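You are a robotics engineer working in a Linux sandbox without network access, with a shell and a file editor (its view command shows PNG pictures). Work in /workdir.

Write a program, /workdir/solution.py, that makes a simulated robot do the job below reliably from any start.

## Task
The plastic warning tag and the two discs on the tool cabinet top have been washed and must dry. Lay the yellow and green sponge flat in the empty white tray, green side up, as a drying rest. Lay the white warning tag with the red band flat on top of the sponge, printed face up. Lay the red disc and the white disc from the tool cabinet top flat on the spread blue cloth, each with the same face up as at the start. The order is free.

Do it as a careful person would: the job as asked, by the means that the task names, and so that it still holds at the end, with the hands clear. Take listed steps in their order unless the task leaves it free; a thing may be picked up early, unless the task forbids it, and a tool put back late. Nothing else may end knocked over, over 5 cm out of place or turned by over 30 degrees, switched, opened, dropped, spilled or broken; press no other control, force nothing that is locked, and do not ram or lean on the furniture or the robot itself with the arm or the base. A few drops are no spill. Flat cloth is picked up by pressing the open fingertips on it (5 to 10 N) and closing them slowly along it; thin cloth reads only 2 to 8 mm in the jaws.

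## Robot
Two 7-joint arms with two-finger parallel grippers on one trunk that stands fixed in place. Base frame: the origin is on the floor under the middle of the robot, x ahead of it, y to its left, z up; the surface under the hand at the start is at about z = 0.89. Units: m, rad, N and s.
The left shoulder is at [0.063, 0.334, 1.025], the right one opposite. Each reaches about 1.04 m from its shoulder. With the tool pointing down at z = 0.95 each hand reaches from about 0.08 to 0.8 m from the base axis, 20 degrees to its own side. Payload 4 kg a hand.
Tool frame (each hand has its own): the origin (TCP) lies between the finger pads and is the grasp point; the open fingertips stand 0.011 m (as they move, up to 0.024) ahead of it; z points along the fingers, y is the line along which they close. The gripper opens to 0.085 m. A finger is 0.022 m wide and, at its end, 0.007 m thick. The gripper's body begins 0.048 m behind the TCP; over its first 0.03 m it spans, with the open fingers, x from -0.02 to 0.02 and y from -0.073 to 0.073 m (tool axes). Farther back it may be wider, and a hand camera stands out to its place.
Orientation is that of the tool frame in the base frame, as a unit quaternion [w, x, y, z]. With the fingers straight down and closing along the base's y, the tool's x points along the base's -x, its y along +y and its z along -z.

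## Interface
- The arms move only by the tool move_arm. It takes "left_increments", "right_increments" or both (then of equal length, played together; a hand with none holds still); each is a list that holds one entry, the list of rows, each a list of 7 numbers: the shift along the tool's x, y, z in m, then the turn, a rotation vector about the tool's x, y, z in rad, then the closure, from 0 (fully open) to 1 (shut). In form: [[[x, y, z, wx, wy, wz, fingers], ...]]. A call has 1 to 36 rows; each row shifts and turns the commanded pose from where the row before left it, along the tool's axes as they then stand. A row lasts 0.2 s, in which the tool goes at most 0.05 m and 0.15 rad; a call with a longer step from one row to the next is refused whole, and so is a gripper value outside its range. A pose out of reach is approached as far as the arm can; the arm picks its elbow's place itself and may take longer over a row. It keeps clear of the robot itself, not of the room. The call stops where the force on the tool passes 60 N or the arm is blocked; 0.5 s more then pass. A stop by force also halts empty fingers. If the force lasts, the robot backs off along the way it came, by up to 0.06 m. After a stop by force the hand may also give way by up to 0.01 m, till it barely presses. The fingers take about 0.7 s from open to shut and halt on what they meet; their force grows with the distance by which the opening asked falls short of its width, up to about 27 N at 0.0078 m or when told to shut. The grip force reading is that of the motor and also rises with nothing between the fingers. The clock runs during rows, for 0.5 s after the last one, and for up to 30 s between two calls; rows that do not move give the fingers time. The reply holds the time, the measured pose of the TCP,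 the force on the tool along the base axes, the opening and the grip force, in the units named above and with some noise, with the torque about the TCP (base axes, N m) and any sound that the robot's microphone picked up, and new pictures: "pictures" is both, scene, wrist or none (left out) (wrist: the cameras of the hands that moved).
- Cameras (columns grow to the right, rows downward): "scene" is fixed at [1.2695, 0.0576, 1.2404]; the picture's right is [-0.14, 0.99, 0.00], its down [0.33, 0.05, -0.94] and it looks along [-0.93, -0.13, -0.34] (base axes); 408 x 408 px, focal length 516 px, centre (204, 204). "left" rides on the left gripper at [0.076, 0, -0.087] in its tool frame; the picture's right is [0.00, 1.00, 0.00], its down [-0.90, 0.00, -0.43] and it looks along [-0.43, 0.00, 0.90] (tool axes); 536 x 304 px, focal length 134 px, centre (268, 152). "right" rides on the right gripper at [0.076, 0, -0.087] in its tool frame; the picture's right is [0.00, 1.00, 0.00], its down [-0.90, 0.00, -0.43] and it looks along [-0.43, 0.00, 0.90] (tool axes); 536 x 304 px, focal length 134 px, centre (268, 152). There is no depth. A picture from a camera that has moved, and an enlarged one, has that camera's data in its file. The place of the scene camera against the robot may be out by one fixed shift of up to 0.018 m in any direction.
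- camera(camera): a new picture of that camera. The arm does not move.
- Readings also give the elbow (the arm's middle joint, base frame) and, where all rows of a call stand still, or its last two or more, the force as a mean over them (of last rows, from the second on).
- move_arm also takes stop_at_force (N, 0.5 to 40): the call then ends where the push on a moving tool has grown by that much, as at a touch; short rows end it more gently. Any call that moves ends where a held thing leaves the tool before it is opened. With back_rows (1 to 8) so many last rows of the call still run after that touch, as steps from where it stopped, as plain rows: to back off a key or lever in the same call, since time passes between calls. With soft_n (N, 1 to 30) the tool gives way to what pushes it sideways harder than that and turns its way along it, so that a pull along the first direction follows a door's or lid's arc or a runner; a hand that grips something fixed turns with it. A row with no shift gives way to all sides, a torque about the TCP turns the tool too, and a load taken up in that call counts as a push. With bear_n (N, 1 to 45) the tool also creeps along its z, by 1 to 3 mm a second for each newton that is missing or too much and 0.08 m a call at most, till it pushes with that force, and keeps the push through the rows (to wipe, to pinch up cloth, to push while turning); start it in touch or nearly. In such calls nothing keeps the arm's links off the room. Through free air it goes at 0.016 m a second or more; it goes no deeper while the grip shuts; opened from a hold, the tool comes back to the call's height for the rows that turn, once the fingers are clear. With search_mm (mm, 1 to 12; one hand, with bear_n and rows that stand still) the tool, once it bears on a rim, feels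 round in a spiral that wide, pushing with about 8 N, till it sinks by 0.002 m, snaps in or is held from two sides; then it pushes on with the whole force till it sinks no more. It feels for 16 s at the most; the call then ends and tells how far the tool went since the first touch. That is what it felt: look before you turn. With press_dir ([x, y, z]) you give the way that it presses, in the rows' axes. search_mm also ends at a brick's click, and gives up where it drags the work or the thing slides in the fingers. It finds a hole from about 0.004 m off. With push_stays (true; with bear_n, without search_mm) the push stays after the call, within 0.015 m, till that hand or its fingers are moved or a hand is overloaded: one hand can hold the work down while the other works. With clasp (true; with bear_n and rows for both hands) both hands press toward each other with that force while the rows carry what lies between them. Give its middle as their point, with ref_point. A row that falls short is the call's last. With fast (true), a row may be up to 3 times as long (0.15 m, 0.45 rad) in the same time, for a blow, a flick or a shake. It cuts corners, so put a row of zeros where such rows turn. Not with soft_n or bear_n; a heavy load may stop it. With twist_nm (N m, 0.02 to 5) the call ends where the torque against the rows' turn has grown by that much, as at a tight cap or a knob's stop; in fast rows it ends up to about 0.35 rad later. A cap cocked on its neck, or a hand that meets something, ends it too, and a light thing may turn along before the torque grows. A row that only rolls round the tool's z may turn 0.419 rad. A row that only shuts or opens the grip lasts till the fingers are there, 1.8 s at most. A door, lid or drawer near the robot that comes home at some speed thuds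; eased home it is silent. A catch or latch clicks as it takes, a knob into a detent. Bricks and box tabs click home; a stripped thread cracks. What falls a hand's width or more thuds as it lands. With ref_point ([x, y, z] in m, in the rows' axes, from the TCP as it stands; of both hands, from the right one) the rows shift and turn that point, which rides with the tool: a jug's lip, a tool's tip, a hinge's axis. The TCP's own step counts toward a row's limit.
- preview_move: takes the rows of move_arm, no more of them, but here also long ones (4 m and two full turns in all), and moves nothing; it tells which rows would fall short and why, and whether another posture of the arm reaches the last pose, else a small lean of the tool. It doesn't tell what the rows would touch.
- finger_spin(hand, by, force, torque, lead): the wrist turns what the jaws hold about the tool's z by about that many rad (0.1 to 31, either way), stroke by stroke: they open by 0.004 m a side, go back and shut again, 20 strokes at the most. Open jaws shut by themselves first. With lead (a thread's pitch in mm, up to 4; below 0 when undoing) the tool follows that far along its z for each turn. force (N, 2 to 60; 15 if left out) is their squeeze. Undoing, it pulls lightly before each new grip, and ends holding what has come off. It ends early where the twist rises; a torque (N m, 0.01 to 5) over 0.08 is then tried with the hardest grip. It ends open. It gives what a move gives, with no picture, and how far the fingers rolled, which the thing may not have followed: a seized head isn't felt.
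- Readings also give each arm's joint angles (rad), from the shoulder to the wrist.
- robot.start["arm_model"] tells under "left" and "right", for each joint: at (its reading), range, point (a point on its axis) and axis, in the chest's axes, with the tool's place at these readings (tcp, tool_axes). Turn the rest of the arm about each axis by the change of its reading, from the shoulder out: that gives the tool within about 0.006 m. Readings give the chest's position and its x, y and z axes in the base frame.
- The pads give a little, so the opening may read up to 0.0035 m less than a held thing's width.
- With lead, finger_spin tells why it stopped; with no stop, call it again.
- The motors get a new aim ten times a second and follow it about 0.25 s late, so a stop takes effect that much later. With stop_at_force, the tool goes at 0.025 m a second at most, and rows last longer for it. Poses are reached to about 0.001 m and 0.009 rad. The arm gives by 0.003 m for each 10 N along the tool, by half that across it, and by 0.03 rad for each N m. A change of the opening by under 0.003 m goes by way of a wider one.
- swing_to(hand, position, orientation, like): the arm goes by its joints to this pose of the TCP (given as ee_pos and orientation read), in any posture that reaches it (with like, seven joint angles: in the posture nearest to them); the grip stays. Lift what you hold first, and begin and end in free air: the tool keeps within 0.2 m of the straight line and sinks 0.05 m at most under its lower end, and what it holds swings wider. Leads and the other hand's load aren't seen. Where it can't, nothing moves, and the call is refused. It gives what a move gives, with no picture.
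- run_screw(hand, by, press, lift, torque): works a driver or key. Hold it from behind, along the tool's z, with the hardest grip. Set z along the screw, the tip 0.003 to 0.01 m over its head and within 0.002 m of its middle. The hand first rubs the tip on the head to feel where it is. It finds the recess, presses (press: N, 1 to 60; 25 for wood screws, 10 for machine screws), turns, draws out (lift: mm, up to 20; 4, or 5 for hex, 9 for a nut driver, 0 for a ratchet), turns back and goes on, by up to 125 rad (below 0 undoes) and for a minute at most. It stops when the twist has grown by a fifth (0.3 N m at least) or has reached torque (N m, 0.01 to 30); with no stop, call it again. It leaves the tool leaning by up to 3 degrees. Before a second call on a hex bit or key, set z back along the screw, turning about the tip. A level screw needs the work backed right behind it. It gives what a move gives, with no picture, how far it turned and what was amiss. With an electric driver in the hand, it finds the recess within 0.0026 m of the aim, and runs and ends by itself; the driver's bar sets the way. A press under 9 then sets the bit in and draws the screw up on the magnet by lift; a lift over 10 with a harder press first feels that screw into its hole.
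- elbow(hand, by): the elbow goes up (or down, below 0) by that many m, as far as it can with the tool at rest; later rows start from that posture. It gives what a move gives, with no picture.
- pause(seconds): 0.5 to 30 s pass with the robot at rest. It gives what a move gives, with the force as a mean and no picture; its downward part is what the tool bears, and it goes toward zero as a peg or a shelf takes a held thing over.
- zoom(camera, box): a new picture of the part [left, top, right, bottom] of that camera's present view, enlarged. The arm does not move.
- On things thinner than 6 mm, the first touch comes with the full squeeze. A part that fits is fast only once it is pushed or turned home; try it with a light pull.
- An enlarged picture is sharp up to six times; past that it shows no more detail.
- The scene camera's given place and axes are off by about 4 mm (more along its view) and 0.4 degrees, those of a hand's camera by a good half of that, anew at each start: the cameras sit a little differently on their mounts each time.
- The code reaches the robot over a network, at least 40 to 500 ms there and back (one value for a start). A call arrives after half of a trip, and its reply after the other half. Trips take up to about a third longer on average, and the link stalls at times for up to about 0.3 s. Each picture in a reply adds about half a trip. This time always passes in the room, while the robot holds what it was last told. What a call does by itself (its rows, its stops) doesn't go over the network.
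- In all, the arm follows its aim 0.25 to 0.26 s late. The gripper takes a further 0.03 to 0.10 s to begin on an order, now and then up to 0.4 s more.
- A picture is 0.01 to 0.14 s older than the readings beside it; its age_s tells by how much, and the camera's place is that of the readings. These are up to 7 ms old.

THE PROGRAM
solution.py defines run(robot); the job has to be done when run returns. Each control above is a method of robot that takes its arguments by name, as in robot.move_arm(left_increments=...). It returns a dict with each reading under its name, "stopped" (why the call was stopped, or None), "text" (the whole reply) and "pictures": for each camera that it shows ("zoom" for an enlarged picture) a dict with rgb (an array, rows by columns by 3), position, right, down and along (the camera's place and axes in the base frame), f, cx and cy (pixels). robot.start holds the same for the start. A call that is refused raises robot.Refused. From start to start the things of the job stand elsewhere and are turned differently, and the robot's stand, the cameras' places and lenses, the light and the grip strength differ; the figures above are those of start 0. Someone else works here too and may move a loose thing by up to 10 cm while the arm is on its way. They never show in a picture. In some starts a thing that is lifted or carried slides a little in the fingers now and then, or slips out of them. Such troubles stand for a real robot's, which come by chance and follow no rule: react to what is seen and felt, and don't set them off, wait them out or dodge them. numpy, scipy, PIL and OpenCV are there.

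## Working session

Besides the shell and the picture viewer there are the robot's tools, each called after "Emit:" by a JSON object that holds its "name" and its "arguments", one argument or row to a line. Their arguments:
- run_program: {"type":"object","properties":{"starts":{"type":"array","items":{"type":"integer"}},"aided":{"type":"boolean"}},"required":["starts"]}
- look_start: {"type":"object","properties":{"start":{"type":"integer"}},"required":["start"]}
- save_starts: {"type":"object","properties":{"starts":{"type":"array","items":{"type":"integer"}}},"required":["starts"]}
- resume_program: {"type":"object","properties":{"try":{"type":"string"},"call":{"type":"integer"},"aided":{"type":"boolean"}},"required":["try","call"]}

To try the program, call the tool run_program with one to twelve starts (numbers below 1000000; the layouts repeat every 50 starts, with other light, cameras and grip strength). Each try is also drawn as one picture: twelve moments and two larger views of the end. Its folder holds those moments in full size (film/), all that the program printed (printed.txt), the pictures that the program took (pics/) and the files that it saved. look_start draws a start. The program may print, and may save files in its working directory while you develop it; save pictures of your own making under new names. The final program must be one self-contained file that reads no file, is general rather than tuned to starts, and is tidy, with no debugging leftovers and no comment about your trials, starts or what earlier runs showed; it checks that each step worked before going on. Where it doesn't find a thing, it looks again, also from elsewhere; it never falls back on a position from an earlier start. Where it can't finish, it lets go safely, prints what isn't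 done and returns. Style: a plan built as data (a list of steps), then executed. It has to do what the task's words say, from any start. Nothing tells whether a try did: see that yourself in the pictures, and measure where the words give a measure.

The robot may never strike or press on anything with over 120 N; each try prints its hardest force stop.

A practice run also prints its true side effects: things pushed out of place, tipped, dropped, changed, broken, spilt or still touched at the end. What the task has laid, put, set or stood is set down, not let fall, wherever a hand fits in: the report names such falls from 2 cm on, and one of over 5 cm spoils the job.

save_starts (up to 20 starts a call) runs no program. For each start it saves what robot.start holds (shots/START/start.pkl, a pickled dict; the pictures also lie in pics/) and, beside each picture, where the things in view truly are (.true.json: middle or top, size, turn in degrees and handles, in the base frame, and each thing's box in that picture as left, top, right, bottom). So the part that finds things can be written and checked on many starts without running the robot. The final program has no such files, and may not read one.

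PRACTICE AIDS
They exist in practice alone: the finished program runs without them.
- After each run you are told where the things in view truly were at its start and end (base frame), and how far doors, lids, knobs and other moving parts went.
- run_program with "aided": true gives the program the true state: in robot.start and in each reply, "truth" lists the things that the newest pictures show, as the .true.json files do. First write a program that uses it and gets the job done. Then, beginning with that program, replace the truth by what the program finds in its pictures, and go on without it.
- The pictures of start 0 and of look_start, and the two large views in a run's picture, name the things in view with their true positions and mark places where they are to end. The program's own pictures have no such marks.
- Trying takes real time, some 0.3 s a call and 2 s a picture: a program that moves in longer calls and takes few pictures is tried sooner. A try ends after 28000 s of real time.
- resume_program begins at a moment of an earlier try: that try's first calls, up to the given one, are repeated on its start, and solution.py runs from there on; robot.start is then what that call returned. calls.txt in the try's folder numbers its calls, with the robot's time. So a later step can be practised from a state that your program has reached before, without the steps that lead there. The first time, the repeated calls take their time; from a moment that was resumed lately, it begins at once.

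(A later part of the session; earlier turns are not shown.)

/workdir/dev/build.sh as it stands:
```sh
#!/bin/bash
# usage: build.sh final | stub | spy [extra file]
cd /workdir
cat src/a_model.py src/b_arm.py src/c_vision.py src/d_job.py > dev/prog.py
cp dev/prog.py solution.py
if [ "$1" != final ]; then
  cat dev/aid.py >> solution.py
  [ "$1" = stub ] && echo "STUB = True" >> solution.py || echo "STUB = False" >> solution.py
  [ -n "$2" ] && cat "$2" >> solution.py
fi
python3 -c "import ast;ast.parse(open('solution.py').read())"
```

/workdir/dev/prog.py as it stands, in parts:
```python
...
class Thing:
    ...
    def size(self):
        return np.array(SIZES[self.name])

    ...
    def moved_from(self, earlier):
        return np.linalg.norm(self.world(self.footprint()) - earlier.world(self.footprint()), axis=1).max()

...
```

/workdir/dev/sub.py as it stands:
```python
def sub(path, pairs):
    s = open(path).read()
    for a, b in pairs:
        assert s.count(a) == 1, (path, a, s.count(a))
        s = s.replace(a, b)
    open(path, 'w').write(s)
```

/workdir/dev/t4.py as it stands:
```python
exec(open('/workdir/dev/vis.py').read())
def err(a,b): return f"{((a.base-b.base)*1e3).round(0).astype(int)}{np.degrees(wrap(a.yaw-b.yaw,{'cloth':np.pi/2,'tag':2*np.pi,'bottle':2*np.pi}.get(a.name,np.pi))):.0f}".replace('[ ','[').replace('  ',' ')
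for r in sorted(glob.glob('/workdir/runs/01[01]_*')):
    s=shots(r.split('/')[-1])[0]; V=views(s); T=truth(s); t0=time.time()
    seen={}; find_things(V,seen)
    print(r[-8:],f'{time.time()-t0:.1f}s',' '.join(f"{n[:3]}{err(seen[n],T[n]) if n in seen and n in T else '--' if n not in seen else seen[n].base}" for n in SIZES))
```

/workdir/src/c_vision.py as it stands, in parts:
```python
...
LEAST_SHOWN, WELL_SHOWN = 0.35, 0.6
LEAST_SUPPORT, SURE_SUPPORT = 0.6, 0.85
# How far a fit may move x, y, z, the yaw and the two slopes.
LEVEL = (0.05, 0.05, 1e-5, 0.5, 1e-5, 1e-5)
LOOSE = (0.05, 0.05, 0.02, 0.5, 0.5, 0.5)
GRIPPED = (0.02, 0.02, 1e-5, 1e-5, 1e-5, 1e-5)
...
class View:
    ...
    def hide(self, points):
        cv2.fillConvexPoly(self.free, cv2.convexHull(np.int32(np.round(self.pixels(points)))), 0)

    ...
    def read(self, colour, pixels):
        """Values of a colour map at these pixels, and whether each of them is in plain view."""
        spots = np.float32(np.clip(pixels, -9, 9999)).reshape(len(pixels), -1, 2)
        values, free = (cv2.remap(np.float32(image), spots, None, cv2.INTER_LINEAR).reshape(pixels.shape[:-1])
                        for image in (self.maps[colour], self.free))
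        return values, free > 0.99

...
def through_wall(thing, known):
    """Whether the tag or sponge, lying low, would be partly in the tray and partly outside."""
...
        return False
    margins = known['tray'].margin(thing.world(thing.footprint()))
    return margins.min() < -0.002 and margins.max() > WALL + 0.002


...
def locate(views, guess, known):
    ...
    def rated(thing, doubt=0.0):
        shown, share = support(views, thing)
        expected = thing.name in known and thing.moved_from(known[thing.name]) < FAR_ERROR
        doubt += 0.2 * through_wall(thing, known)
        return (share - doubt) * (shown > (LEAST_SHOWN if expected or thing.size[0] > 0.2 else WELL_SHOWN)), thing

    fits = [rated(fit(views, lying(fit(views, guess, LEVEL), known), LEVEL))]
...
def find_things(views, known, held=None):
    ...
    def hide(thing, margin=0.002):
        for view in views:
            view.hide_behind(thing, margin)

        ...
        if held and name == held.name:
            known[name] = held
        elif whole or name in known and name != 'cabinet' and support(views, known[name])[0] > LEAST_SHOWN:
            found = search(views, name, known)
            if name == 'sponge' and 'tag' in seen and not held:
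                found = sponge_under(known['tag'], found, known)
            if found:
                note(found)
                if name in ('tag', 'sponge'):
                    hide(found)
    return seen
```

```bash
cd /workdir && python3 - <<'EOF'
exec(open('dev/sub.py').read())
sub('src/c_vision.py', [
("LEAST_SUPPORT, SURE_SUPPORT = 0.6, 0.85\n", """LEAST_SUPPORT, SURE_SUPPORT = 0.6, 0.85
# The support that a thing needs where it is not expected: plain shapes are easily mimicked.
CONVINCING = {'cabinet': 0.6, 'tray': 0.78, 'tag': 0.65, 'sponge': 0.85, 'red disc': 0.88, 'white disc': 0.88,
              'cloth': 0.75}
"""),
('''        expected = thing.name in known and thing.moved_from(known[thing.name]) < FAR_ERROR
        doubt += 0.2 * through_wall(thing, known)
        return (share - doubt) * (shown > (LEAST_SHOWN if expected or thing.size[0] > 0.2 else WELL_SHOWN)), thing
''','''        expected = thing.name in known and thing.moved_from(known[thing.name]) < FAR_ERROR
        believed = shown > LEAST_SHOWN if expected else shown > WELL_SHOWN and share > CONVINCING[thing.name]
        return believed * (share - doubt - 0.2 * through_wall(thing, known)), thing
'''),
('''                if name in ('tag', 'sponge'):
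                    hide(found)
''','''                if name in ('tag', 'sponge'):
                    hide(found)
        if name == 'sponge' and 'tray' in known:
            hide(known['tray'])
'''),
])
EOF
python3 dev/replay.py '014_start1*' | cut -c1-900 & python3 dev/replay.py '014_start[2-9]' | cut -c1-900; wait; python3 dev/replay.py '012_*' | cut -c1-900 &  python3 dev/t4.py; wait; dev/build.sh spy
```

```text
014_start11 70 47s #21red[  2 -15  -1]-0t0/0 #21whi[ 1 -8 -1]-0t0/0 #21unseen-spo #22spo[  2  -5 -15]3t0/0 #30unseen-spo #34unseen-tag #39unseen-tag #66unseen-tag #67unseen-tag
014_start13 38 36s #20Hspo[ -1 -11  -2]0t0/0 #24spo[ -9  -2 -14]-1t0/0
014_start2 52 31s #1bot[14 -8  0]2t0/0 #15whi[ 0  0 -5]-0t0/14 #22unseen-spo #41Htag[ -3 -12  -5]1t0/0
014_start3 49 42s #23spo[  5  -3 -16]0t0/0 #35unseen-tag #40unseen-tag #42tag[-1 -1  0]0t0/6 #44tag[-2 -1  0]0t0/6 #45unseen-tag #46Htag[-4 -2 -4]1t0/6
014_start7 51 47s #1bot[ 0 -4  0]10t0/0 #4red[-2 -2 -4]-0t0/11 #5red[-3 -3 -4]-0t0/11 #6red[-3 -4 -4]-0t0/11 #22whi[ 4 -9 -1]-0t0/0 #30unseen-spo #38whi[  5 -10  -1]-0t0/0 #39tag[-4 -2  7]1t18/18 #42unseen-tag #47unseen-tag
014_start9 49 41s #23spo[  3  -2 -18]-0t0/0 #31unseen-spo #40unseen-tag #45unseen-tag
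0_start1 2.4s cab[0 -1 0]0 tra[-1 2 0]0 clo[1 0 0]0 spo[-2 -1 0]-0 tag[-3 -1 0]0 red[0 3 0]0 whi[-1 0 0]0 bot--
_start32 2.0s cab[-1 1 0]-0 tra[1 1 0]0 clo[2 -2 0]-0 spo[1 3 0]1 tag[-1 3 0]1 red[-1 5 0]-0 whi[0 1 0]0 bot--
_start38 2.5s cab[0 1 0]0 tra[1 -1 0]1 clo[0 2 0]-0 spo[-1 -1 0]0 tag[0 -1 0]-0 red[1 1 0]0 whi[1 -2 0]-0 bot--
1_start0 2.4s cab[-2 2 0]0 tra[-1 1 0]0 clo[0 1 0]-0 spo[-2 2 0]-0 tag[-3 1 0]0 red[-2 1 0]-0 whi[-2 1 0]-0 bot--
_start10 3.1s cab[0 0 0]-0 tra[3 -2 0]-0 clo[0 -3 0]-0 spo[3 -1 0]-0 tag[2 -2 0]-1 red[0 -4 0]-0 whi[-1 -4 0]-0 bot--
_start14 2.2s cab[-3 -6 0]-0 tra[-2 -5 0]-1 clo[-2 -6 0]-0 spo[1 -5 0]-1 tag[0 -6 0]0 red[-1 -5 0]-0 whi[-2 -5 0]-0 bot--
_start16 2.3s cab[1 1 0]0 tra[0 1 0]-2 clo[1 1 0]0 spo[1 1 0]-0 tag[1 3 0]0 red[0 3 0]-0 whi[1 3 0]-0 bot--
_start29 3.0s cab[0 0 0]-0 tra[0 0 0]-0 clo[0 -4 0]-0 spo[1 2 0]0 tag[0 1 0]0 red[-1 -2 0]-0 whi[-1 -1 0]-0 bot--
_start32 3.0s cab[-1 1 0]-0 tra[1 2 0]0 clo[2 -2 0]-0 spo[1 3 0]1 tag[-1 3 0]1 red[-1 5 0]-0 whi[0 0 0]0 bot--
_start39 3.0s cab[0 -1 0]-0 tra[0 -1 0]0 clo[1 0 0]-0 spo[-1 -3 0]0 tag[-1 -4 0]0 red[0 -3 0]0 whi[-1 -4 0]-0 bot--
1_start8 3.0s cab[3 2 0]-0 tra[2 2 0]-0 clo[2 0 0]-0 spo[2 4 -1]-0 tag[4 3 0]-1 red[3 2 0]-0 whi[2 2 0]-0 bot--
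012_start0 28 16s #15Hspo[ 5 -6  3]-0t0/0 #16Hspo[ 7 -6  5]1t1/0
012_start14 35 26s #3spo[-8  4  0]-1t0/0 #12unseen-spo #13unseen-spo #14unseen-spo #15Hspo[ 7 -5  0]4t31/0 #19unseen-tag #25unseen-tag #26Htag[ 8 -4 -4]0t2/2 #27Htag[ 7 -3 -4]0t2/1
012_start28 26 11s #1bot[ 8 -4  0]10t0/0 #16unseen-spo
012_start32 23 10s #18unseen-tag
012_start6 27 11s #22unseen-tag
012_start8 38 14s #27Hspo[ 2 -8  3]1t0/0 #28unseen-spo
```

```bash
cd /workdir && ls && ls runs && wc -l src/* solution.py && cat dev/build.sh
```

```text
dev
pics
runs
shots
solution.py
src
start0
003_start0
004_start1
005_start1
006_start1
007_start1
008_start1
008_start12
008_start17
009_start0
010_start1
010_start32
010_start38
011_start0
011_start10
011_start14
011_start16
011_start29
011_start32
011_start39
011_start8
012_start0
012_start14
012_start28
012_start32
012_start6
012_start8
013_start2
013_start3
013_start5
013_start7
014_start11
014_start13
014_start2
014_start3
014_start7
014_start9
   171 src/a_model.py
   276 src/b_arm.py
   393 src/c_vision.py
   405 src/d_job.py
  1313 solution.py
  2558 total
#!/bin/bash
# usage: build.sh final | stub | spy [extra file]
cd /workdir
cat src/a_model.py src/b_arm.py src/c_vision.py src/d_job.py > dev/prog.py
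cp dev/prog.py solution.py
if [ "$1" != final ]; then
  cat dev/aid.py >> solution.py
  [ "$1" = stub ] && echo "STUB = True" >> solution.py || echo "STUB = False" >> solution.py
  [ -n "$2" ] && cat "$2" >> solution.py
fi
python3 -c "import ast;ast.parse(open('solution.py').read())"
```

```bash
cd /workdir && cat src/a_model.py src/b_arm.py
```

```text
"""Lays the washed parts out to dry: the discs on the cloth, the sponge in the tray, the tag on the sponge.

PLAN lists the steps. Each one finds its thing with the hand cameras, chooses a hand and a grip
that reach both ends of the move, looks again from close by, carries the thing low, sets it down
by touch and checks the result in a new picture. A step that did not work is begun anew.

A pose is [x, y, z, yaw, lean]. At yaw 0 the fingers close along the base's y and the hand camera
is on the robot's side; lean tips the fingers away from the camera, about the line of closing.
"""
from collections import Counter
from dataclasses import dataclass, replace
from functools import cached_property

import cv2
import numpy as np
from scipy.sparse.csgraph import dijkstra
from scipy.spatial.transform import Rotation


# ---------------------------------------------------------------- the job

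@dataclass(frozen=True)
class Grip:
    wide: float     # opening on the way down
    tight: float    # opening asked for while holding
    held: float     # opening with the thing between the fingers
    least: float    # a smaller reading means that the fingers are empty
    lift: float     # height of the fingertips over the thing's underside
    leans: tuple    # leans in degrees, the best first
    shifts: tuple   # places to grip along the thing
    sag: float = 0.0    # by how much the thing sinks in the fingers as it is lifted


@dataclass(frozen=True)
class Step:
    thing: str
    onto: str
    grip: Grip
    words: str


DISC_GRIP = Grip(wide=0.060, tight=0.030, held=0.040, least=0.036, lift=0.0,
                 leans=(0, 7, 14, 20), shifts=(0.0,))
SPONGE_GRIP = Grip(wide=0.082, tight=0.048, held=0.050, least=0.042, lift=0.008,
                   leans=(0, 9, 18, 25), shifts=(0.0, 0.012, -0.012, 0.024, -0.024), sag=0.005)
# Upright pads ride over the thin tag; leaning, their corners catch its edges.
TAG_GRIP = Grip(wide=0.078, tight=0.054, held=0.060, least=0.056, lift=0.0,
                leans=(17, 20), shifts=(0.0, 0.012, -0.012, 0.024, -0.024, 0.036, -0.036))

PLAN = [
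    Step('red disc', 'cloth', DISC_GRIP, 'the red disc flat on the cloth'),
    Step('white disc', 'cloth', DISC_GRIP, 'the white disc flat on the cloth'),
    Step('sponge', 'tray', SPONGE_GRIP, 'the sponge flat in the tray, green side up'),
    Step('tag', 'sponge', TAG_GRIP, 'the tag flat on the sponge, printed face up'),
]

TOP = 0.89
SIZES = {
    'cabinet': (0.72, 0.50, 0.01),      # the rim round its top
    'tray': (0.26, 0.14, 0.03),
    'cloth': (0.26, 0.26, 0.004),
    'sponge': (0.09, 0.06, 0.032),
    'tag': (0.11, 0.06, 0.0015),
    'red disc': (0.04, 0.04, 0.005),
    'white disc': (0.04, 0.04, 0.005),
    'bottle': (0.082, 0.052, 0.225),
}
WALL, TRAY_FLOOR = 0.008, 0.003
CLOTH_BORDER = 0.03     # a disc with its middle nearer than this to the cloth's edge may hang over it
UP = np.array([0.0, 0.0, 1.0])


class Setback(Exception):
    """A part of a step did not work; the step has to begin anew."""


def wrap(angle, period=2 * np.pi):
    return (angle + period / 2) % period - period / 2


def heading(yaw):
    """Level unit vectors along the yaw and to its left."""
    cos, sin = np.cos(yaw), np.sin(yaw)
    return np.stack([cos, sin, 0 * cos], -1), np.stack([-sin, cos, 0 * cos], -1)


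def turned(offset, yaw):
    ahead, left = heading(yaw)
    return offset[..., 0, None] * ahead + offset[..., 1, None] * left + offset[..., 2, None] * UP


@dataclass(frozen=True)
class Thing:
    name: str
    base: np.ndarray            # middle of the underside
    yaw: float = 0.0            # direction of the long side
    slope: tuple = (0.0, 0.0)   # rise along and across it

    @property
    def size(self):
        return np.array(SIZES[self.name])

    @property
    def round(self):
        return self.name.endswith('disc')

    @property
    def tilt(self):
        return np.hypot(*self.slope)

    @property
    def top(self):
        return self.base[2] + self.size[2]

    @property
    def surface(self):
        """Height at which something laid in or on it rests."""
        return self.base[2] + TRAY_FLOOR if self.name == 'tray' else self.top

    @cached_property
    def axes(self):
        return Rotation.from_euler('ZYX', [self.yaw, -self.slope[0], self.slope[1]]).as_matrix()

    def world(self, points):
        return self.base + np.asarray(points) @ self.axes.T

    def local(self, points):
        return turned(np.asarray(points) - self.base, -self.yaw)

    def footprint(self):
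        """Points round the underside's edge, in the thing's own axes."""
        ring = np.array([(x, y, 0.0) for x in (-1, 0, 1) for y in (-1, 0, 1) if x or y])
        if self.round:
            ring /= np.linalg.norm(ring, axis=1, keepdims=True)
        return ring * self.size / 2

    def margin(self, points):
        """How far within its outline the points lie (below 0 outside)."""
        return (self.size[:2] / 2 - np.abs(self.local(points)[..., :2])).min(-1)

    def gap(self, other):
        """Level clearance between two things (below 0 where one is over the other)."""
        if other.name == 'cabinet':
            return other.margin(self.world(self.footprint())).min() - WALL
        return -max(a.margin(b.world(b.footprint())).max() for a, b in ((self, other), (other, self)))

    def moved_from(self, earlier):
        return np.linalg.norm(self.world(self.footprint()) - earlier.world(self.footprint()), axis=1).max()

    def riding(self, before, after):
        """Where it is after the thing that bears it has been moved."""
        turn = wrap(after.yaw - before.yaw, np.pi)
        return replace(self, base=after.base + turned(self.base - before.base, turn), yaw=self.yaw + turn)

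    def parts(self):
        """The blocks that it is made of, as rows [middle, half sizes] in its own axes."""
        length, width, height = self.size / 2
        if self.name in ('tray', 'cabinet'):
            wall = WALL / 2
            return np.array([(side * (length - wall), 0, height, wall, width, height) for side in (-1, 1)]
                            + [(0, side * (width - wall), height, length, wall, height) for side in (-1, 1)])
        if self.name == 'bottle':
            return np.array([(0, 0, 0.055, length, width, 0.055), (0, 0, 0.13, 0.028, 0.02, 0.02),
                             (0.009, 0, 0.19, 0.051, 0.017, 0.04)])
        return np.array([(0, 0, height, length, width, height)])

    def boxes(self):
        """The room it takes, as rows [x, y, z, yaw, three half sizes, least gap, ample gap]."""
        gaps = {'bottle': (0.008, 0.035), 'cloth': (-0.008, 0.004)}.get(self.name, (0.001, 0.008))
        rise = np.abs(self.slope) @ self.size[:2] / 2
        return [[*self.world(part[:3]), self.yaw, *(part[3:] + rise * UP), *gaps] for part in self.parts()]


# ---------------------------------------------------------------- the arms

SHOULDER = np.array([0.06, 0.334, 0.0])
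UPPER_ARM, FOREARM, WRIST_TO_TCP = 0.4208, 0.3143, 0.3095
STRETCH = 0.725             # greatest distance of the wrist from the shoulder
FULL_OPENING = 0.0853
PAD_HALF_WIDTH = 0.011
HOVER = 0.06
CARRYING = 0.015            # height of a carried thing over what is under it
HIGH = TOP + 0.30           # above everything that stands on the cabinet
FAST, SLOW, GUARDED, FEELING = 0.035, 0.018, 0.004, 0.001   # metres a row

# Balls [x, y, z, radius] in the tool's axes that enclose the gripper's body, the camera and the wrist.
PALM = [(0, 0, -0.085, 0.042), (0, 0, -0.13, 0.045), (0, 0, -0.175, 0.047), (0, 0, -0.22, 0.047),
        (0, 0, -0.265, 0.047), (0, 0, -0.31, 0.055), (-0.038, 0, -0.105, 0.027),
        (0.074, -0.014, -0.094, 0.024), (0.074, 0.014, -0.094, 0.024),
        (0.058, -0.024, -0.155, 0.028), (0.058, 0.024, -0.155, 0.028)]


def tip_ahead(opening):
    """How far the fingertips stand ahead of the TCP: they swing forward as they close."""
    return np.sqrt(0.0575 ** 2 - (opening / 2 - 0.0055) ** 2) - 0.033


def tool_axes(poses):
    """Matrices whose columns are the tool's x, y and z."""
    ahead, left = heading(poses[..., 3])
    cos, sin = np.cos(poses[..., 4, None]), np.sin(poses[..., 4, None])
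    return np.stack([-cos * ahead - sin * UP, left, sin * ahead - cos * UP], -1)


def hand_balls(opening):
    tip, half = tip_ahead(opening), opening / 2
    finger = [(-0.007, half + 0.004, tip - 0.004, 0.004), (0.007, half + 0.004, tip - 0.004, 0.004),
              (0, half + 0.004, tip - 0.02, 0.011), (0, half + 0.012, tip - 0.044, 0.016),
              (0, min(0.054, half + 0.022), -0.058, 0.02)]
    return np.array([(x, side * y, z, radius) for x, y, z, radius in finger for side in (-1, 1)] + PALM)


def raised(pose, by):
    return pose + np.array([0, 0, by, 0, 0])


def fingertip_pose(point, yaw, lean, opening):
    """Poses that bring the lowest corners of the pads to either side of the point."""
    yaw, lean = np.broadcast_arrays(yaw, lean)
    poses = np.zeros((*np.broadcast_shapes(point.shape[:-1], yaw.shape), 5))
    poses[..., 3], poses[..., 4] = yaw, lean
    corner = np.clip(lean / np.radians(17), -1, 1)[..., None] * 0.007 * heading(yaw)[0]
    poses[..., :3] = (point + corner + PAD_HALF_WIDTH * np.abs(np.sin(lean))[..., None] * UP
                      - tip_ahead(opening) * tool_axes(poses)[..., 2])
    return poses


@dataclass(frozen=True)
class Load:
    """A thing as it sits in the fingers: its base and axes in the tool's frame."""
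    name: str
    base: np.ndarray
    axes: np.ndarray

    @classmethod
    def between(cls, thing, pose, sag=0.0):
        axes = tool_axes(pose)
        return cls(thing.name, (thing.base - sag * UP - pose[:3]) @ axes, axes.T @ thing.axes)

    def at(self, pose):
        axes = tool_axes(pose)
        yaw, pitch, roll = Rotation.from_matrix(axes @ self.axes).as_euler('ZYX')
        return Thing(self.name, pose[:3] + axes @ self.base, yaw, (-pitch, roll))

    def poses(self, bases, yaws):
        """Poses of the hand that bring the thing, level, to these places and yaws."""
        lean = np.arctan2(-self.axes[0, 2], -self.axes[2, 2])
        level = self.at(np.array([0, 0, 0, 0, lean]))
        yaws = yaws - level.yaw
        return np.column_stack([bases - turned(level.base, yaws), yaws, np.full(len(yaws), lean)])

    def balls(self):
        rim = self.base + Thing(self.name, self.base).footprint() @ self.axes.T
        return np.column_stack([rim, np.zeros(len(rim))])


class Arm:
    """Geometry of one arm: what it reaches and what it would touch."""

    def __init__(self, side, chest):
        self.side = side
        self.sign = 1 if side == 'left' else -1
        self.shoulder = np.asarray(chest) + SHOULDER * [1, self.sign, 1]

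    def bearing(self, points):
        return np.arctan2(points[..., 1] - self.shoulder[1], points[..., 0] - self.shoulder[0])

    def unwound(self, poses):
        """The same poses, with the yaw counted so that the wrist's roll never crosses its stop."""
        poses = np.array(poses, float)
        bearing = self.bearing(poses)
        poses[..., 3] = bearing + (poses[..., 3] - bearing) % (2 * np.pi)
        return poses

    def joints(self, poses, swivel=0.0):
        """Places of the elbow and the wrist, with the elbow up or swivelled aside by that angle."""
        wrist = poses[..., :3] - WRIST_TO_TCP * tool_axes(poses)[..., 2]
        span = np.linalg.norm(wrist - self.shoulder, axis=-1, keepdims=True)
        along = (wrist - self.shoulder) / span
        across = UP - along[..., 2:] * along
        across /= np.linalg.norm(across, axis=-1, keepdims=True)
        across = np.cos(swivel) * across + np.sin(swivel) * np.cross(along, across)
        foot = (UPPER_ARM ** 2 - FOREARM ** 2 + span ** 2) / (2 * span)
        return self.shoulder + foot * along + np.sqrt(np.maximum(UPPER_ARM ** 2 - foot ** 2, 0)) * across, wrist

    def above(self, poses, height=HOVER):
        """Poses higher up, drawn in toward the shoulder where the arm is too short."""
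        poses = raised(poses, height)
        span = np.linalg.norm(self.joints(poses)[1] - self.shoulder, axis=-1, keepdims=True)
        poses[..., :3] -= 1.1 * np.maximum(span - STRETCH + 0.001, 0) * heading(self.bearing(poses))[0]
        return poses

    def balls(self, poses, opening, load=None):
        """Centres and radii of balls that enclose the arm, the hand and the underside of its load."""
        hand = np.vstack([hand_balls(opening), load.balls()]) if load else hand_balls(opening)
        centres = [poses[:, None, :3] + hand[:, :3] @ tool_axes(poses).transpose(0, 2, 1)]
        radii = [hand[:, 3]]
        for swivel in (-0.4, 0.0, 0.4):
            elbow, wrist = (joint[:, None] for joint in self.joints(poses, swivel))
            centres += [elbow + np.linspace(0, 0.5, 5)[:, None] * (self.shoulder - elbow),
                        elbow + np.linspace(0.2, 0.8, 4)[:, None] * (wrist - elbow)]
            radii.append(np.full(9, 0.05))
        return np.concatenate(centres, 1), np.concatenate(radii)

    def ease(self, poses, opening, boxes, load=None):
        """For each pose and each limit or box: below 0 it is violated, from 1 on there is ample room."""
        axes = tool_axes(poses)
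        elbow, wrist = self.joints(poses)
        span = np.linalg.norm(wrist - self.shoulder, axis=1)
        forearm = np.einsum('nij,ni->nj', axes, (elbow - wrist) / np.linalg.norm(elbow - wrist, axis=1)[:, None])
        bend = np.arccos(np.clip(-forearm[:, 2], -1, 1))
        roll = np.abs(np.arctan2(forearm[:, 1], forearm[:, 0]))
        limits = [(STRETCH - span) / 0.02, (span - 0.28) / 0.05, (1.99 - bend) / 0.1, (bend - 0.3) / 0.2,
                  (roll - 0.35) / 0.3, (np.hypot(*poses[:, :2].T) - 0.28) / 0.04]
        centres, radii = self.balls(poses, opening, load)
        lowest = (centres[..., 2] - radii).min(0)
        for box in boxes:
            low = lowest < box[2] + box[6] + box[8]
            outside = np.abs((centres[:, low] - box[:3]) @ np.array([*heading(box[3]), UP]).T) - box[4:7]
            gaps = np.linalg.norm(np.maximum(outside, 0), axis=-1) + np.minimum(outside.max(-1), 0) - radii[low]
            limits.append((gaps.min(1, initial=box[8]) - box[7]) / (box[8] - box[7]))
        return np.column_stack(limits)

    def strain(self, poses, opening, boxes, load=None, least=0.0):
        """Cost of the poses: 0 with ample room all round, infinite where they cannot be taken."""
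        ease = self.ease(poses, opening, boxes, load)
        return np.where(ease.min(1) < least, np.inf, ((1 - np.minimum(ease, 1)) ** 2).sum(1))

    def route(self, start, goal, opening, boxes, load, highest):
        """The shortest chain of free straight moves from start to goal, or None."""
        random = np.random.default_rng(0)
        ends = np.array([start, goal])
        lowest, highest = ends[:, 2].min(), max(ends[:, 2].max(), highest)
        vias = [self.above(end, level - end[2]) for end in ends
                for level in np.linspace(ends[:, 2].max(), highest, 4) if level > end[2] + 0.003]
        spread = start + random.random((400, 5)) * (goal - start)
        spread[:, :2] += random.normal(0, 0.08, (400, 2))
        spread[:, 2] = random.uniform(lowest, highest, 400)
        spread[:, 3] += random.normal(0, 0.5, 400)
        spread[:, 4] *= 1 if load else random.random(400) < 0.5
        vias = self.unwound(np.vstack([*vias, spread]))
        for wanted in (0.7, 0.0):
            eases = self.ease(np.vstack([ends, vias]), opening, boxes, load)
            usable = np.flatnonzero(np.r_[True, True, eases[2:].min(1) >= wanted])[:120]
            nodes, needs = np.vstack([ends, vias])[usable], np.minimum(eases[usable], wanted) - 0.05
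            lengths, tried = distance(nodes[:, None], nodes) + 0.03, set()
            while len(tried) < 400:
                totals, before = dijkstra(lengths, indices=0, return_predecessors=True)
                if np.isinf(totals[1]):
                    break
                chain = [1]
                while chain[0] != 0:
                    chain.insert(0, before[chain[0]])
                for a, b in set(zip(chain, chain[1:])) - tried:
                    tried.add((a, b))
                    way = self.ease(line(nodes[a], nodes[b], 0.006), opening, boxes, load)
                    if np.any(way < np.minimum(needs[a], needs[b])):
                        lengths[a, b] = lengths[b, a] = np.inf
                if np.isfinite(lengths[chain[:-1], chain[1:]]).all():
                    return nodes[chain[1:]]
        return None


def distance(a, b):
    """Length of the move between poses, turns counted by the way that the hand's parts go."""
    return np.linalg.norm((a - b) * [1, 1, 1, 0.1, 0.2], axis=-1)


def line(start, goal, step):
    """Poses along the straight move, without the first, at most a step apart and turning in proportion."""
    turn = np.linalg.norm(goal[3:] - start[3:]) / min(0.14, 0.02 + 4 * step)
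    count = max(np.linalg.norm(goal[:3] - start[:3]) / step, turn, 1)
    return np.linspace(start, goal, int(np.ceil(count - 1e-6)) + 1)[1:]


class Hand(Arm):
    """Drives one arm and keeps track of its commanded pose, which the robot's rows count from."""

    def __init__(self, robot, side):
        super().__init__(side, robot.start['chest position'])
        self.robot = robot
        self.reply = robot.start
        self.opening = FULL_OPENING
        self.load = None
        roll = np.pi - self.sign * self.read('joint angles')[6]
        self.pose = self.measured(near=self.bearing(self.read('ee_pos')) + roll)
        self.axes = self.measured_axes()

    def read(self, name):
        return np.asarray(self.reply[f'{self.side}_{name}'], float)

    def measured_axes(self):
        return Rotation.from_quat(np.roll(self.read('orientation'), -1)).as_matrix()

    def measured(self, near=None):
        near = self.pose[3] if near is None else near
        axes = self.measured_axes()
        yaw = near + wrap(np.arctan2(-axes[0, 1], axes[1, 1]) - near)
        return np.array([*self.read('ee_pos'), yaw, np.arctan2(axes[:, 2] @ heading(yaw)[0], -axes[2, 2])])

    def settle(self):
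        """Counts on from the measured pose, so that the next move also takes out the arm's error."""
        self.pose, self.axes = self.measured(), self.measured_axes()

    def play(self, poses, opening=None, **options):
        """Goes through the poses; tells whether a touch ended the move before the last one."""
        self.opening = self.opening if opening is None else opening
        for first in range(0, len(poses), 36):
            rows, start = [], self.pose
            for pose in poses[first:first + 36]:
                axes = tool_axes(pose)
                turn = Rotation.from_matrix(self.axes.T @ axes).as_rotvec()
                shift = self.axes.T @ (pose[:3] - self.pose[:3])
                rows.append([*shift.tolist(), *turn.tolist(), max(0.0, 1 - self.opening / FULL_OPENING)])
                self.pose, self.axes = pose, axes
            self.reply = self.robot.move_arm(**{f'{self.side}_increments': [rows]}, **options)
            stop = self.reply['stopped'] or ''
            if 'stop_at_force' in options and stop and 'now the measured' not in stop:
                way = self.pose - start
                share = (self.read('ee_pos') - start[:3]) @ way[:3] / max(way[:3] @ way[:3], 1e-12)
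                self.pose = start + np.clip(share, 0, 1) * way
                self.axes = tool_axes(self.pose)
                return True
            if stop or distance(self.measured(), self.pose) > 0.015:
                self.settle()
                raise Setback(f'the {self.side} hand ' + (stop or 'fell short of its aim'))
        return False

    def move(self, goal, step, opening=None, **options):
        return self.play(line(self.pose, goal, step), opening, **options)

    def rest(self, opening=None, **options):
        self.play([self.pose] * 3, opening, **options)

    def follow(self, chain, step, opening=None, **options):
        """Follows a route, with a standing row at each corner so that the arm does not cut it."""
        legs = [[*line(a, b, step), b] for a, b in zip([self.pose, *chain], chain)]
        self.play([pose for leg in legs for pose in leg], opening, **options)
        self.settle()

    def holds(self, grip):
        return self.read('opening') > grip.least and self.read('gripper_force') > 1.5

    def box(self):
        """The room that this hand takes, as the other one has to keep it free."""
        middle = self.pose[:3] - 0.16 * tool_axes(self.pose)[:, 2]
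        return [*middle, self.pose[3], 0.09, 0.07, 0.18, 0.02, 0.05]
```

```bash
cd /workdir && cat src/c_vision.py
```

```text
# ---------------------------------------------------------------- seeing

@dataclass(frozen=True)
class Patch:
    """A part of a thing's upper face that stands out from its surroundings in one colour."""
    colour: str
    size: tuple
    high: float             # height of the face
    low: float              # height down to which the sides have the same colour
    shift: float = 0.0      # of its middle, along the thing
    round: bool = False
    slack: float = 0.001    # by how much the true outline may differ

    @cached_property
    def outline(self):
        """Points along the edge, leaving out the corners, and their outward normals."""
        half = np.array([*self.size, 0]) / 2
        if self.round:
            normals = heading(np.arange(0, 2 * np.pi, np.pi / 14))[0]
            points = normals * half
        else:
            points, normals = [], []
            for normal, along in zip(*heading(np.arange(4) * np.pi / 2)):
                reach = np.abs(along) @ half
                count = max(3, round(40 * reach / half.sum()))
                points += [normal * half + gone * along for gone in np.linspace(-1, 1, count) * (reach - 0.008)]
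                normals += [normal] * count
        return np.array(points) + [self.shift, 0, self.high], np.array(normals)

    def kernel(self, yaw, cell):
        """Weights that give the patch's mean less that of a band around it, on a level grid."""
        band = 3 * cell
        count = int((np.hypot(*self.size) / 2 + self.shift + band) / cell) + 1
        local = turned(level_grid(np.arange(-count, count + 1) * cell, np.arange(-count, count + 1) * cell, 0), -yaw)
        offsets = np.abs(local[..., :2] - [self.shift, 0])
        beyond = (np.linalg.norm(offsets, axis=-1) - self.size[0] / 2 if self.round
                  else (offsets - np.array(self.size) / 2).max(-1))
        inside, around = (-2 * band < beyond) & (beyond < 0), (0 <= beyond) & (beyond < band)
        return np.float32(inside / inside.sum() - around / around.sum())


# In the order of looking: the tray first, for what lies in it, and the tag before the sponge that it may cover.
LOOKS = {
    'cabinet': [Patch('dark', (0.698, 0.481), 0.01, 0.01, slack=0.003)],
    'tray': [Patch('light', (0.26, 0.14), 0.03, 0.03, slack=0.003)],
    'tag': [Patch('red', (0.023, 0.061), 0.0015, 0.0015, shift=0.011),
            Patch('light', (0.111, 0.061), 0.0015, 0.0015),
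            Patch('dark', (0.017, 0.017), 0.0015, 0.0015, shift=0.038, round=True)],
    'sponge': [Patch('green', (0.094, 0.064), 0.032, 0.025, slack=0.002)],
    'red disc': [Patch('red', (0.04, 0.04), 0.005, 0.001, round=True)],
    'white disc': [Patch('light', (0.04, 0.04), 0.005, 0.005, round=True)],
    'cloth': [Patch('blue', (0.26, 0.26), 0.003, 0.003, slack=0.008)],
}
EDGE_CONTRAST = 0.2
LEAST_SHOWN, WELL_SHOWN = 0.35, 0.6
LEAST_SUPPORT, SURE_SUPPORT = 0.6, 0.85
# The support that a thing needs where it is not expected: plain shapes are easily mimicked.
CONVINCING = {'cabinet': 0.6, 'tray': 0.78, 'tag': 0.65, 'sponge': 0.85, 'red disc': 0.88, 'white disc': 0.88,
              'cloth': 0.75}
# How far a fit may move x, y, z, the yaw and the two slopes.
LEVEL = (0.05, 0.05, 1e-5, 0.5, 1e-5, 1e-5)
LOOSE = (0.05, 0.05, 0.02, 0.5, 0.5, 0.5)
GRIPPED = (0.02, 0.02, 1e-5, 1e-5, 1e-5, 1e-5)
NEAR, FAR_ERROR = 0.25, 0.02    # from farther off than that, a place may be out by this much


def ring(length, width, z):
    return heading(np.arange(8) * np.pi / 4)[0] * [length / 2, width / 2, 0] + z * UP


BOTTLE_LOOKS = [
    ('green', np.vstack([ring(0.078, 0.048, 0.075), ring(0.078, 0.048, 0.095), ring(0.03, 0.026, 0.14)])),
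    ('orange', np.vstack([ring(0.026, 0.026, 0.17), ring(0.004, 0.008, 0.175) + [0.038, 0, 0]])),
    ('light', np.array([(x, y, 0.222) for x in (-0.028, 0.0, 0.028) for y in (-0.009, 0.009)])),
    ('orange', ring(0.004, 0.01, 0.217) + [0.053, 0, 0]),
]


def level_grid(xs, ys, z):
    return np.stack(np.broadcast_arrays(xs[:, None], ys, z), -1)


def finger_hulls(opening):
    """Corner points, in the tool's axes, of the parts of the gripper that its own camera sees."""
    tip, half = tip_ahead(opening), opening / 2
    pad = [(0.012, half - 0.001, tip + 0.001), (0.012, half + 0.009, tip + 0.001),
           (0.012, half - 0.001, tip - 0.04), (0.012, half + 0.014, tip - 0.04)]
    links = [(0.015, half - 0.001, tip - 0.04), (0.015, half + 0.03, tip - 0.043),
             (0.02, 0.005, -0.062), (0.02, 0.075, -0.07)]
    palm = [(0.03, 0.0, -0.09), (0.03, 0.05, -0.09), (0.016, 0.0, -0.046), (0.016, 0.03, -0.046)]
    return [np.array([(front * x, side * y, z) for x, y, z in part for front in (-1, 1)])
            for part in (pad, links, palm) for side in (-1, 1)]


class View:
    """A hand camera's picture as colour maps, in which a thing of that colour reads about 1."""

    def __init__(self, picture, pose, opening):
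        self.position = np.asarray(picture['position'], float)
        self.axes = np.array([picture['right'], picture['down'], picture['along']], float)
        self.focal, self.centre = picture['f'], np.array([picture['cx'], picture['cy']]) - 0.5
        rgb = cv2.GaussianBlur(np.float32(picture['rgb']) / 255, (0, 0), 0.7)
        self.free = np.ones(rgb.shape[:2], np.float32)
        for hull in finger_hulls(opening):
            self.hide(pose[:3] + hull @ tool_axes(pose).T)
        shown = rgb[self.free > 0]
        grey = shown[(np.ptp(shown, axis=1) < 0.3 * shown.max(1)) & (shown.max(1) < 0.95)].mean(0)
        red, green, blue = np.moveaxis(rgb * grey.mean() / grey, -1, 0)
        darkest, white = np.percentile(shown.min(1), [10, 99.5])
        light = (np.minimum(red, np.minimum(green, blue)) - darkest) / (white - darkest)
        self.maps = {
            'light': light / 0.7,
            'dark': 1 - light / 0.35,
            'red': (red - green - np.abs(green - blue)) / (0.35 * white),
            'green': (green - np.maximum(red, blue)) / (0.12 * white),
            'blue': (blue - np.maximum(red, green)) / (0.25 * white),
            'orange': np.minimum(red - green, green - blue) / (0.2 * white),
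        }

    def pixels(self, points):
        seen = (points - self.position) @ self.axes.T
        return self.centre + self.focal * seen[..., :2] / np.maximum(seen[..., 2:], 1e-3)

    def hide(self, points):
        cv2.fillConvexPoly(self.free, cv2.convexHull(np.int32(np.round(self.pixels(points)))), 0)

    def hide_behind(self, thing, margin):
        corners = np.array([(x, y, z) for x in (-1, 1) for y in (-1, 1) for z in (-1, 1)])
        for part in thing.parts():
            points = thing.world(part[:3] + corners * (part[3:] + margin))
            if np.all((points - self.position) @ self.axes[2] > 0.01):
                self.hide(points)

    def read(self, colour, pixels):
        """Values of a colour map at these pixels, and whether each of them is in plain view."""
        spots = np.float32(np.clip(pixels, -9, 9999)).reshape(len(pixels), -1, 2)
        values, free = (cv2.remap(np.float32(image), spots, None, cv2.INTER_LINEAR).reshape(pixels.shape[:-1])
                        for image in (self.maps[colour], self.free))
        return values, free > 0.99

    def steep(self, points):
        """Whether the points are seen from high enough above to be measured."""
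        rays = self.position - points
        return rays[..., 2] > 0.4 * np.linalg.norm(rays, axis=-1)


def edges(view, thing, patch, reach):
    """Looks for the patch's edge across its outline, as far as reach.

    Returns the outline's points in view, their normals in the picture, how many pixels farther
    out the edge lies, the contrast there, and the pixels by which an edge may be off.
    """
    points, normals = patch.outline
    facing = np.sum((view.position - thing.world(points)) * (normals @ thing.axes.T), axis=1) > 0
    points = points - np.outer(facing, (patch.high - patch.low) * UP)
    pixels = view.pixels(thing.world(points))
    outward, tangent = (view.pixels(thing.world(points + 1e-3 * way)) - pixels
                        for way in (normals, np.cross(UP, normals)))
    tangent /= np.linalg.norm(tangent, axis=1, keepdims=True) + 1e-9
    outward -= np.sum(outward * tangent, axis=1, keepdims=True) * tangent
    scale = np.linalg.norm(outward, axis=1) + 1e-9
    outward /= scale[:, None]
    scale *= 1e3
    spread = np.linspace(-1, 1, 21)
    steps = np.maximum(2.5, (reach + patch.slack) * scale)[:, None] * spread
    (inner, inner_free), (outer, outer_free) = (
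        view.read(patch.colour, pixels[:, None] + (steps + side)[..., None] * outward[:, None]) for side in (-1.5, 1.5))
    free = inner_free & outer_free
    drop = np.where(free, inner - outer, 0)
    best = np.argmax(drop * np.exp(-spread ** 2), axis=1)[:, None]
    contrast, peak = np.take_along_axis(drop, best, 1), np.take_along_axis(steps, best, 1)
    weights = np.maximum(drop - 0.6 * contrast, 0) * (np.abs(steps - peak) < 2.5) + 1e-9 * (steps == peak)
    offsets = np.sum(weights * steps, axis=1) / weights.sum(1)
    shown = free[:, 7:14].all(1) & view.steep(thing.world(points))
    return points[shown], outward[shown], offsets[shown], contrast[shown, 0], 1 + patch.slack * scale[shown]


def fit(views, thing, freedom, grounded=False):
    """Moves the thing until its outlines lie on the pictures' edges; grounded keeps its lower end on the top."""
    def posed(values):
        return Thing(thing.name, values[:3], values[3], tuple(values[4:]))

    start = np.array([*thing.base, thing.yaw, *thing.slope])
    values, stiffness = start.copy(), np.diag(1 / np.array(freedom))
    for reach in (0.014, 0.01, 0.007, 0.005, 0.003, 0.003):
        now, nudged = posed(values), [posed(values + nudge) for nudge in 1e-4 * np.eye(6)]
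        rows, wanted = [stiffness], [stiffness @ (start - values)]
        if grounded:
            foot = min(now.footprint(), key=lambda point: now.world(point)[2])
            rows.append([[(other.world(foot) - now.world(foot))[2] * 1e4 / 3e-4 for other in nudged]])
            wanted.append([(TOP + TRAY_FLOOR / 2 - now.world(foot)[2]) / 3e-4])
        for view in views:
            for patch in LOOKS[thing.name]:
                points, normals, offsets, contrasts, slack = edges(view, now, patch, reach)
                moves = np.array([view.pixels(other.world(points)) for other in nudged]) - view.pixels(now.world(points))
                weights = np.clip(contrasts / EDGE_CONTRAST - 0.5, 0, 1) / np.hypot(slack, offsets * 0.003 / reach)
                rows.append(np.sum(moves * normals, axis=2).T * 1e4 * weights[:, None])
                wanted.append(offsets * weights)
        values += np.linalg.lstsq(np.vstack(rows), np.concatenate(wanted), rcond=None)[0]
    return posed(values)


def support(views, thing):
    """The share of the thing's outline that is in view, and the share of that which lies on an edge.

    The cameras do not quite agree, so each picture may shift by a pixel or two.
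    """
    patches, hits = LOOKS[thing.name], []
    for view in views:
        found = [edges(view, thing, patch, 0.003 if len(views) == 1 else 0.008) for patch in patches]
        _, normals, offsets, contrasts, _ = map(np.concatenate, zip(*found))
        normals = normals * (contrasts > EDGE_CONTRAST)[:, None]
        shift = np.clip(np.linalg.solve(normals.T @ normals + np.eye(2), offsets @ normals), -2, 2) * (len(views) > 1)
        hits.append([(np.abs(offsets - normals @ shift) < slack) & (contrasts > EDGE_CONTRAST)
                     for _, normals, offsets, contrasts, slack in found])
    hits = [np.concatenate(each) for each in zip(*hits)]
    shares = [each.mean() if len(each) else 0.0 for each in hits]
    return len(hits[0]) / len(patches[0].outline[0]), (shares[0] + np.mean(shares)) / 2


def sightings(views, name, level, cabinet):
    """Rough places where the pictures, laid on a level plane, look most like the thing."""
    cell = 0.004 if SIZES[name][0] < 0.2 else 0.007
    corners = np.array([[0.2, -0.5], [1.0, 0.5]]) if name == 'cabinet' or not cabinet else cabinet.world(cabinet.footprint())
    low, high = corners.min(0) - 0.03, corners.max(0) + 0.03
    grid = level_grid(np.arange(low[0], high[0], cell), np.arange(low[1], high[1], cell), level + LOOKS[name][0].high)
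    plans = {}
    for colour in {patch.colour for patch in LOOKS[name]}:
        total, weight = 0, 1e-6
        for view in views:
            values, free = view.read(colour, view.pixels(grid))
            sharpness = (free & view.steep(grid)) / np.sum((grid - view.position) ** 2, axis=-1)
            total, weight = total + np.clip(values, 0, 1) * sharpness, weight + sharpness
        plans[colour] = np.float32(total / weight)
    period = {'tag': 2 * np.pi, 'cloth': np.pi / 2}.get(name, np.pi)
    yaws = [0.0] if name.endswith('disc') else np.arange(0, period, np.pi / (60 if name == 'cabinet' else 18))
    scores = np.array([sum(cv2.filter2D(plans[patch.colour], -1, patch.kernel(yaw, cell), borderType=cv2.BORDER_CONSTANT)
                           for patch in LOOKS[name]) for yaw in yaws])
    best = scores.max(0)
    for _ in range(4):
        spot = np.unravel_index(best.argmax(), best.shape)
        if best[spot] < 0.1:
            return
        yield Thing(name, np.array([*grid[spot][:2], level]), yaws[scores[:, spot[0], spot[1]].argmax()])
        best[np.linalg.norm(grid - grid[spot], axis=-1) < 0.03] = 0


def find_bottle(views):
    """The spray bottle, by its green body, orange collar and nozzle and white head, if two views show it."""
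    def matches(looks, bases, yaw):
        scores = np.zeros((len(views), len(bases)))
        for score, view in zip(scores, views):
            for colour, points in looks:
                values, free = view.read(colour, view.pixels(bases[:, None] + turned(points, yaw)))
                score += np.mean(np.where(free, np.clip(values, 0, 1), 0.2), axis=1) / len(looks)
        return scores

    axis = [(colour, points[:8].mean(0, keepdims=True)) for colour, points in BOTTLE_LOOKS[:3]]
    bases = level_grid(np.arange(0.2, 1.0, 0.006), np.arange(-0.5, 0.5, 0.006), TOP).reshape(-1, 3)
    rough = bases[matches(axis, bases, 0.0).sum(0).argmax()]
    bases = rough + level_grid(np.arange(-0.03, 0.03, 0.002), np.arange(-0.03, 0.03, 0.002), 0.0).reshape(-1, 3)
    yaws = np.arange(0, 2 * np.pi, np.pi / 24)
    scores = np.array([matches(BOTTLE_LOOKS, bases, yaw) for yaw in yaws])
    turn, spot = np.unravel_index(scores.sum(1).argmax(), (len(yaws), len(bases)))
    second, best = np.sort(scores[turn, :, spot])[-2:]
    return Thing('bottle', bases[spot], yaws[turn]) if best > 0.6 and second > 0.3 else None


def lying(thing, known):
    """The thing laid level on whatever is under its middle."""
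    bearers = {'tag': ('cloth', 'tray', 'sponge'), 'tray': (), 'cloth': (), 'cabinet': ()}.get(thing.name, ('cloth', 'tray'))
    height = max([TOP] + [known[name].surface for name in bearers if name in known and known[name].margin(thing.base) > 0])
    return Thing(thing.name, np.array([*thing.base[:2], height]), thing.yaw)


def through_wall(thing, known):
    """Whether the tag or sponge, lying low, would be partly in the tray and partly outside."""
    if thing.name not in ('tag', 'sponge') or 'tray' not in known or thing.base[2] > TOP + 0.006:
        return False
    margins = known['tray'].margin(thing.world(thing.footprint()))
    return margins.min() < -0.002 and margins.max() > WALL + 0.002


def propped_fits(views, guess, known):
    """Fits for a thing that lies aslant: a disc on the cloth's edge, the tag or sponge on something raised."""
    if guess.round:
        if 'cloth' in known and abs(known['cloth'].margin(guess.base)) < CLOTH_BORDER:
            yield fit(views, guess, LOOSE)
    elif guess.name in ('tag', 'sponge'):
        props = [other for name, other in known.items() if name not in (guess.name, 'cloth', 'bottle')]
        for slope in dict.fromkeys([guess.slope, (0.4, 0), (-0.4, 0), (0, 0)]):
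            # The sponge's outline tells its tilt badly, but it cannot lie aslant without an end down.
            grounded = guess.name == 'sponge' and np.hypot(*slope) > 0.1
            thing = fit(views, replace(guess, slope=slope), LOOSE, grounded)
            if (thing.tilt < (0.9 if grounded or guess.name == 'tag' else 0.2) and -0.005 < thing.base[2] - TOP < 0.045
                    and any(thing.gap(other) < 0.005 for other in props)):
                yield thing


def locate(views, guess, known):
    """Support and pose of the best fit near the guess: lying level or, if that fits badly, propped up."""
    def rated(thing, doubt=0.0):
        shown, share = support(views, thing)
        expected = thing.name in known and thing.moved_from(known[thing.name]) < FAR_ERROR
        believed = shown > LEAST_SHOWN if expected else shown > WELL_SHOWN and share > CONVINCING[thing.name]
        return believed * (share - doubt - 0.2 * through_wall(thing, known)), thing

    fits = [rated(fit(views, lying(fit(views, guess, LEVEL), known), LEVEL))]
    if fits[0][0] < SURE_SUPPORT:
        for thing in propped_fits(views, guess, known):
            fits += [rated(fit(views, lying(thing, known), LEVEL)), rated(thing, 0.1)]
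    return max(fits, key=lambda rating: rating[0])


def search(views, name, known):
    """The thing as the views show it, or None. It is looked for where it last was, then all over the top."""
    def guesses():
        if name in known:
            yield known[name]
        for rise in {'tag': (0.0, 0.035, 0.018), 'sponge': (0.0, 0.018)}.get(name, (0.0,)):
            yield from sightings(views, name, TOP + rise, known.get('cabinet'))

    def possible(thing):
        on_top = 'cabinet' not in known or known['cabinet'].margin(thing.base) > 0
        return name == 'cabinet' or on_top and ('bottle' not in known or thing.gap(known['bottle']) > -0.015)

    best, most = None, LEAST_SUPPORT
    for guess in guesses():
        share, thing = locate(views, guess, known)
        if share > most and possible(thing):
            best, most = thing, share + 0.05
        if most > SURE_SUPPORT:
            break
    return best


def sponge_under(tag, found, known):
    """A tag that lies level at the sponge's height has the sponge under it, whether that was found or is hidden."""
    if tag.tilt > 0.1 or abs(tag.base[2] - TOP - TRAY_FLOOR - SIZES['sponge'][2]) > 0.008:
        return found
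    for sponge in (found, known.get('sponge')):
        if sponge and sponge.tilt < 0.1 and sponge.gap(tag) < 0 and (sponge is found or sponge.margin(tag.base) > 0):
            return sponge
    return lying(Thing('sponge', tag.base, tag.yaw), known)


def find_things(views, known, held=None):
    """Brings the known things up to date and returns the names of those that the views show.

    One view only follows known things; several show the whole top.
    """
    def note(thing):
        seen.add(thing.name)
        before = known.get(thing.name)
        near = min(np.linalg.norm(view.position - thing.base) for view in views) < NEAR
        if near or not before or thing.moved_from(before) > FAR_ERROR:
            if before and thing.name == 'tray':
                known.update({name: other.riding(before, thing) for name, other in known.items()
                              if name in ('tag', 'sponge') and before.margin(other.base) > 0})
            known[thing.name] = thing

    def hide(thing, margin=0.002):
        for view in views:
            view.hide_behind(thing, margin)

    seen, whole = set(), len(views) > 1
    if whole and (bottle := find_bottle(views)):
        note(bottle)
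    if 'bottle' in known:
        hide(known['bottle'], 0.012)
    if held:
        found = fit(views, held, GRIPPED)
        shown, share = support(views, found)
        if shown > LEAST_SHOWN and share > LEAST_SUPPORT:
            held = found
            seen.add(held.name)
        hide(held)
    for name in LOOKS:
        if held and name == held.name:
            known[name] = held
        elif whole or name in known and name != 'cabinet' and support(views, known[name])[0] > LEAST_SHOWN:
            found = search(views, name, known)
            if name == 'sponge' and 'tag' in seen and not held:
                found = sponge_under(known['tag'], found, known)
            if found:
                note(found)
                if name in ('tag', 'sponge'):
                    hide(found)
        if name == 'sponge' and 'tray' in known:
            hide(known['tray'])
    return seen
```

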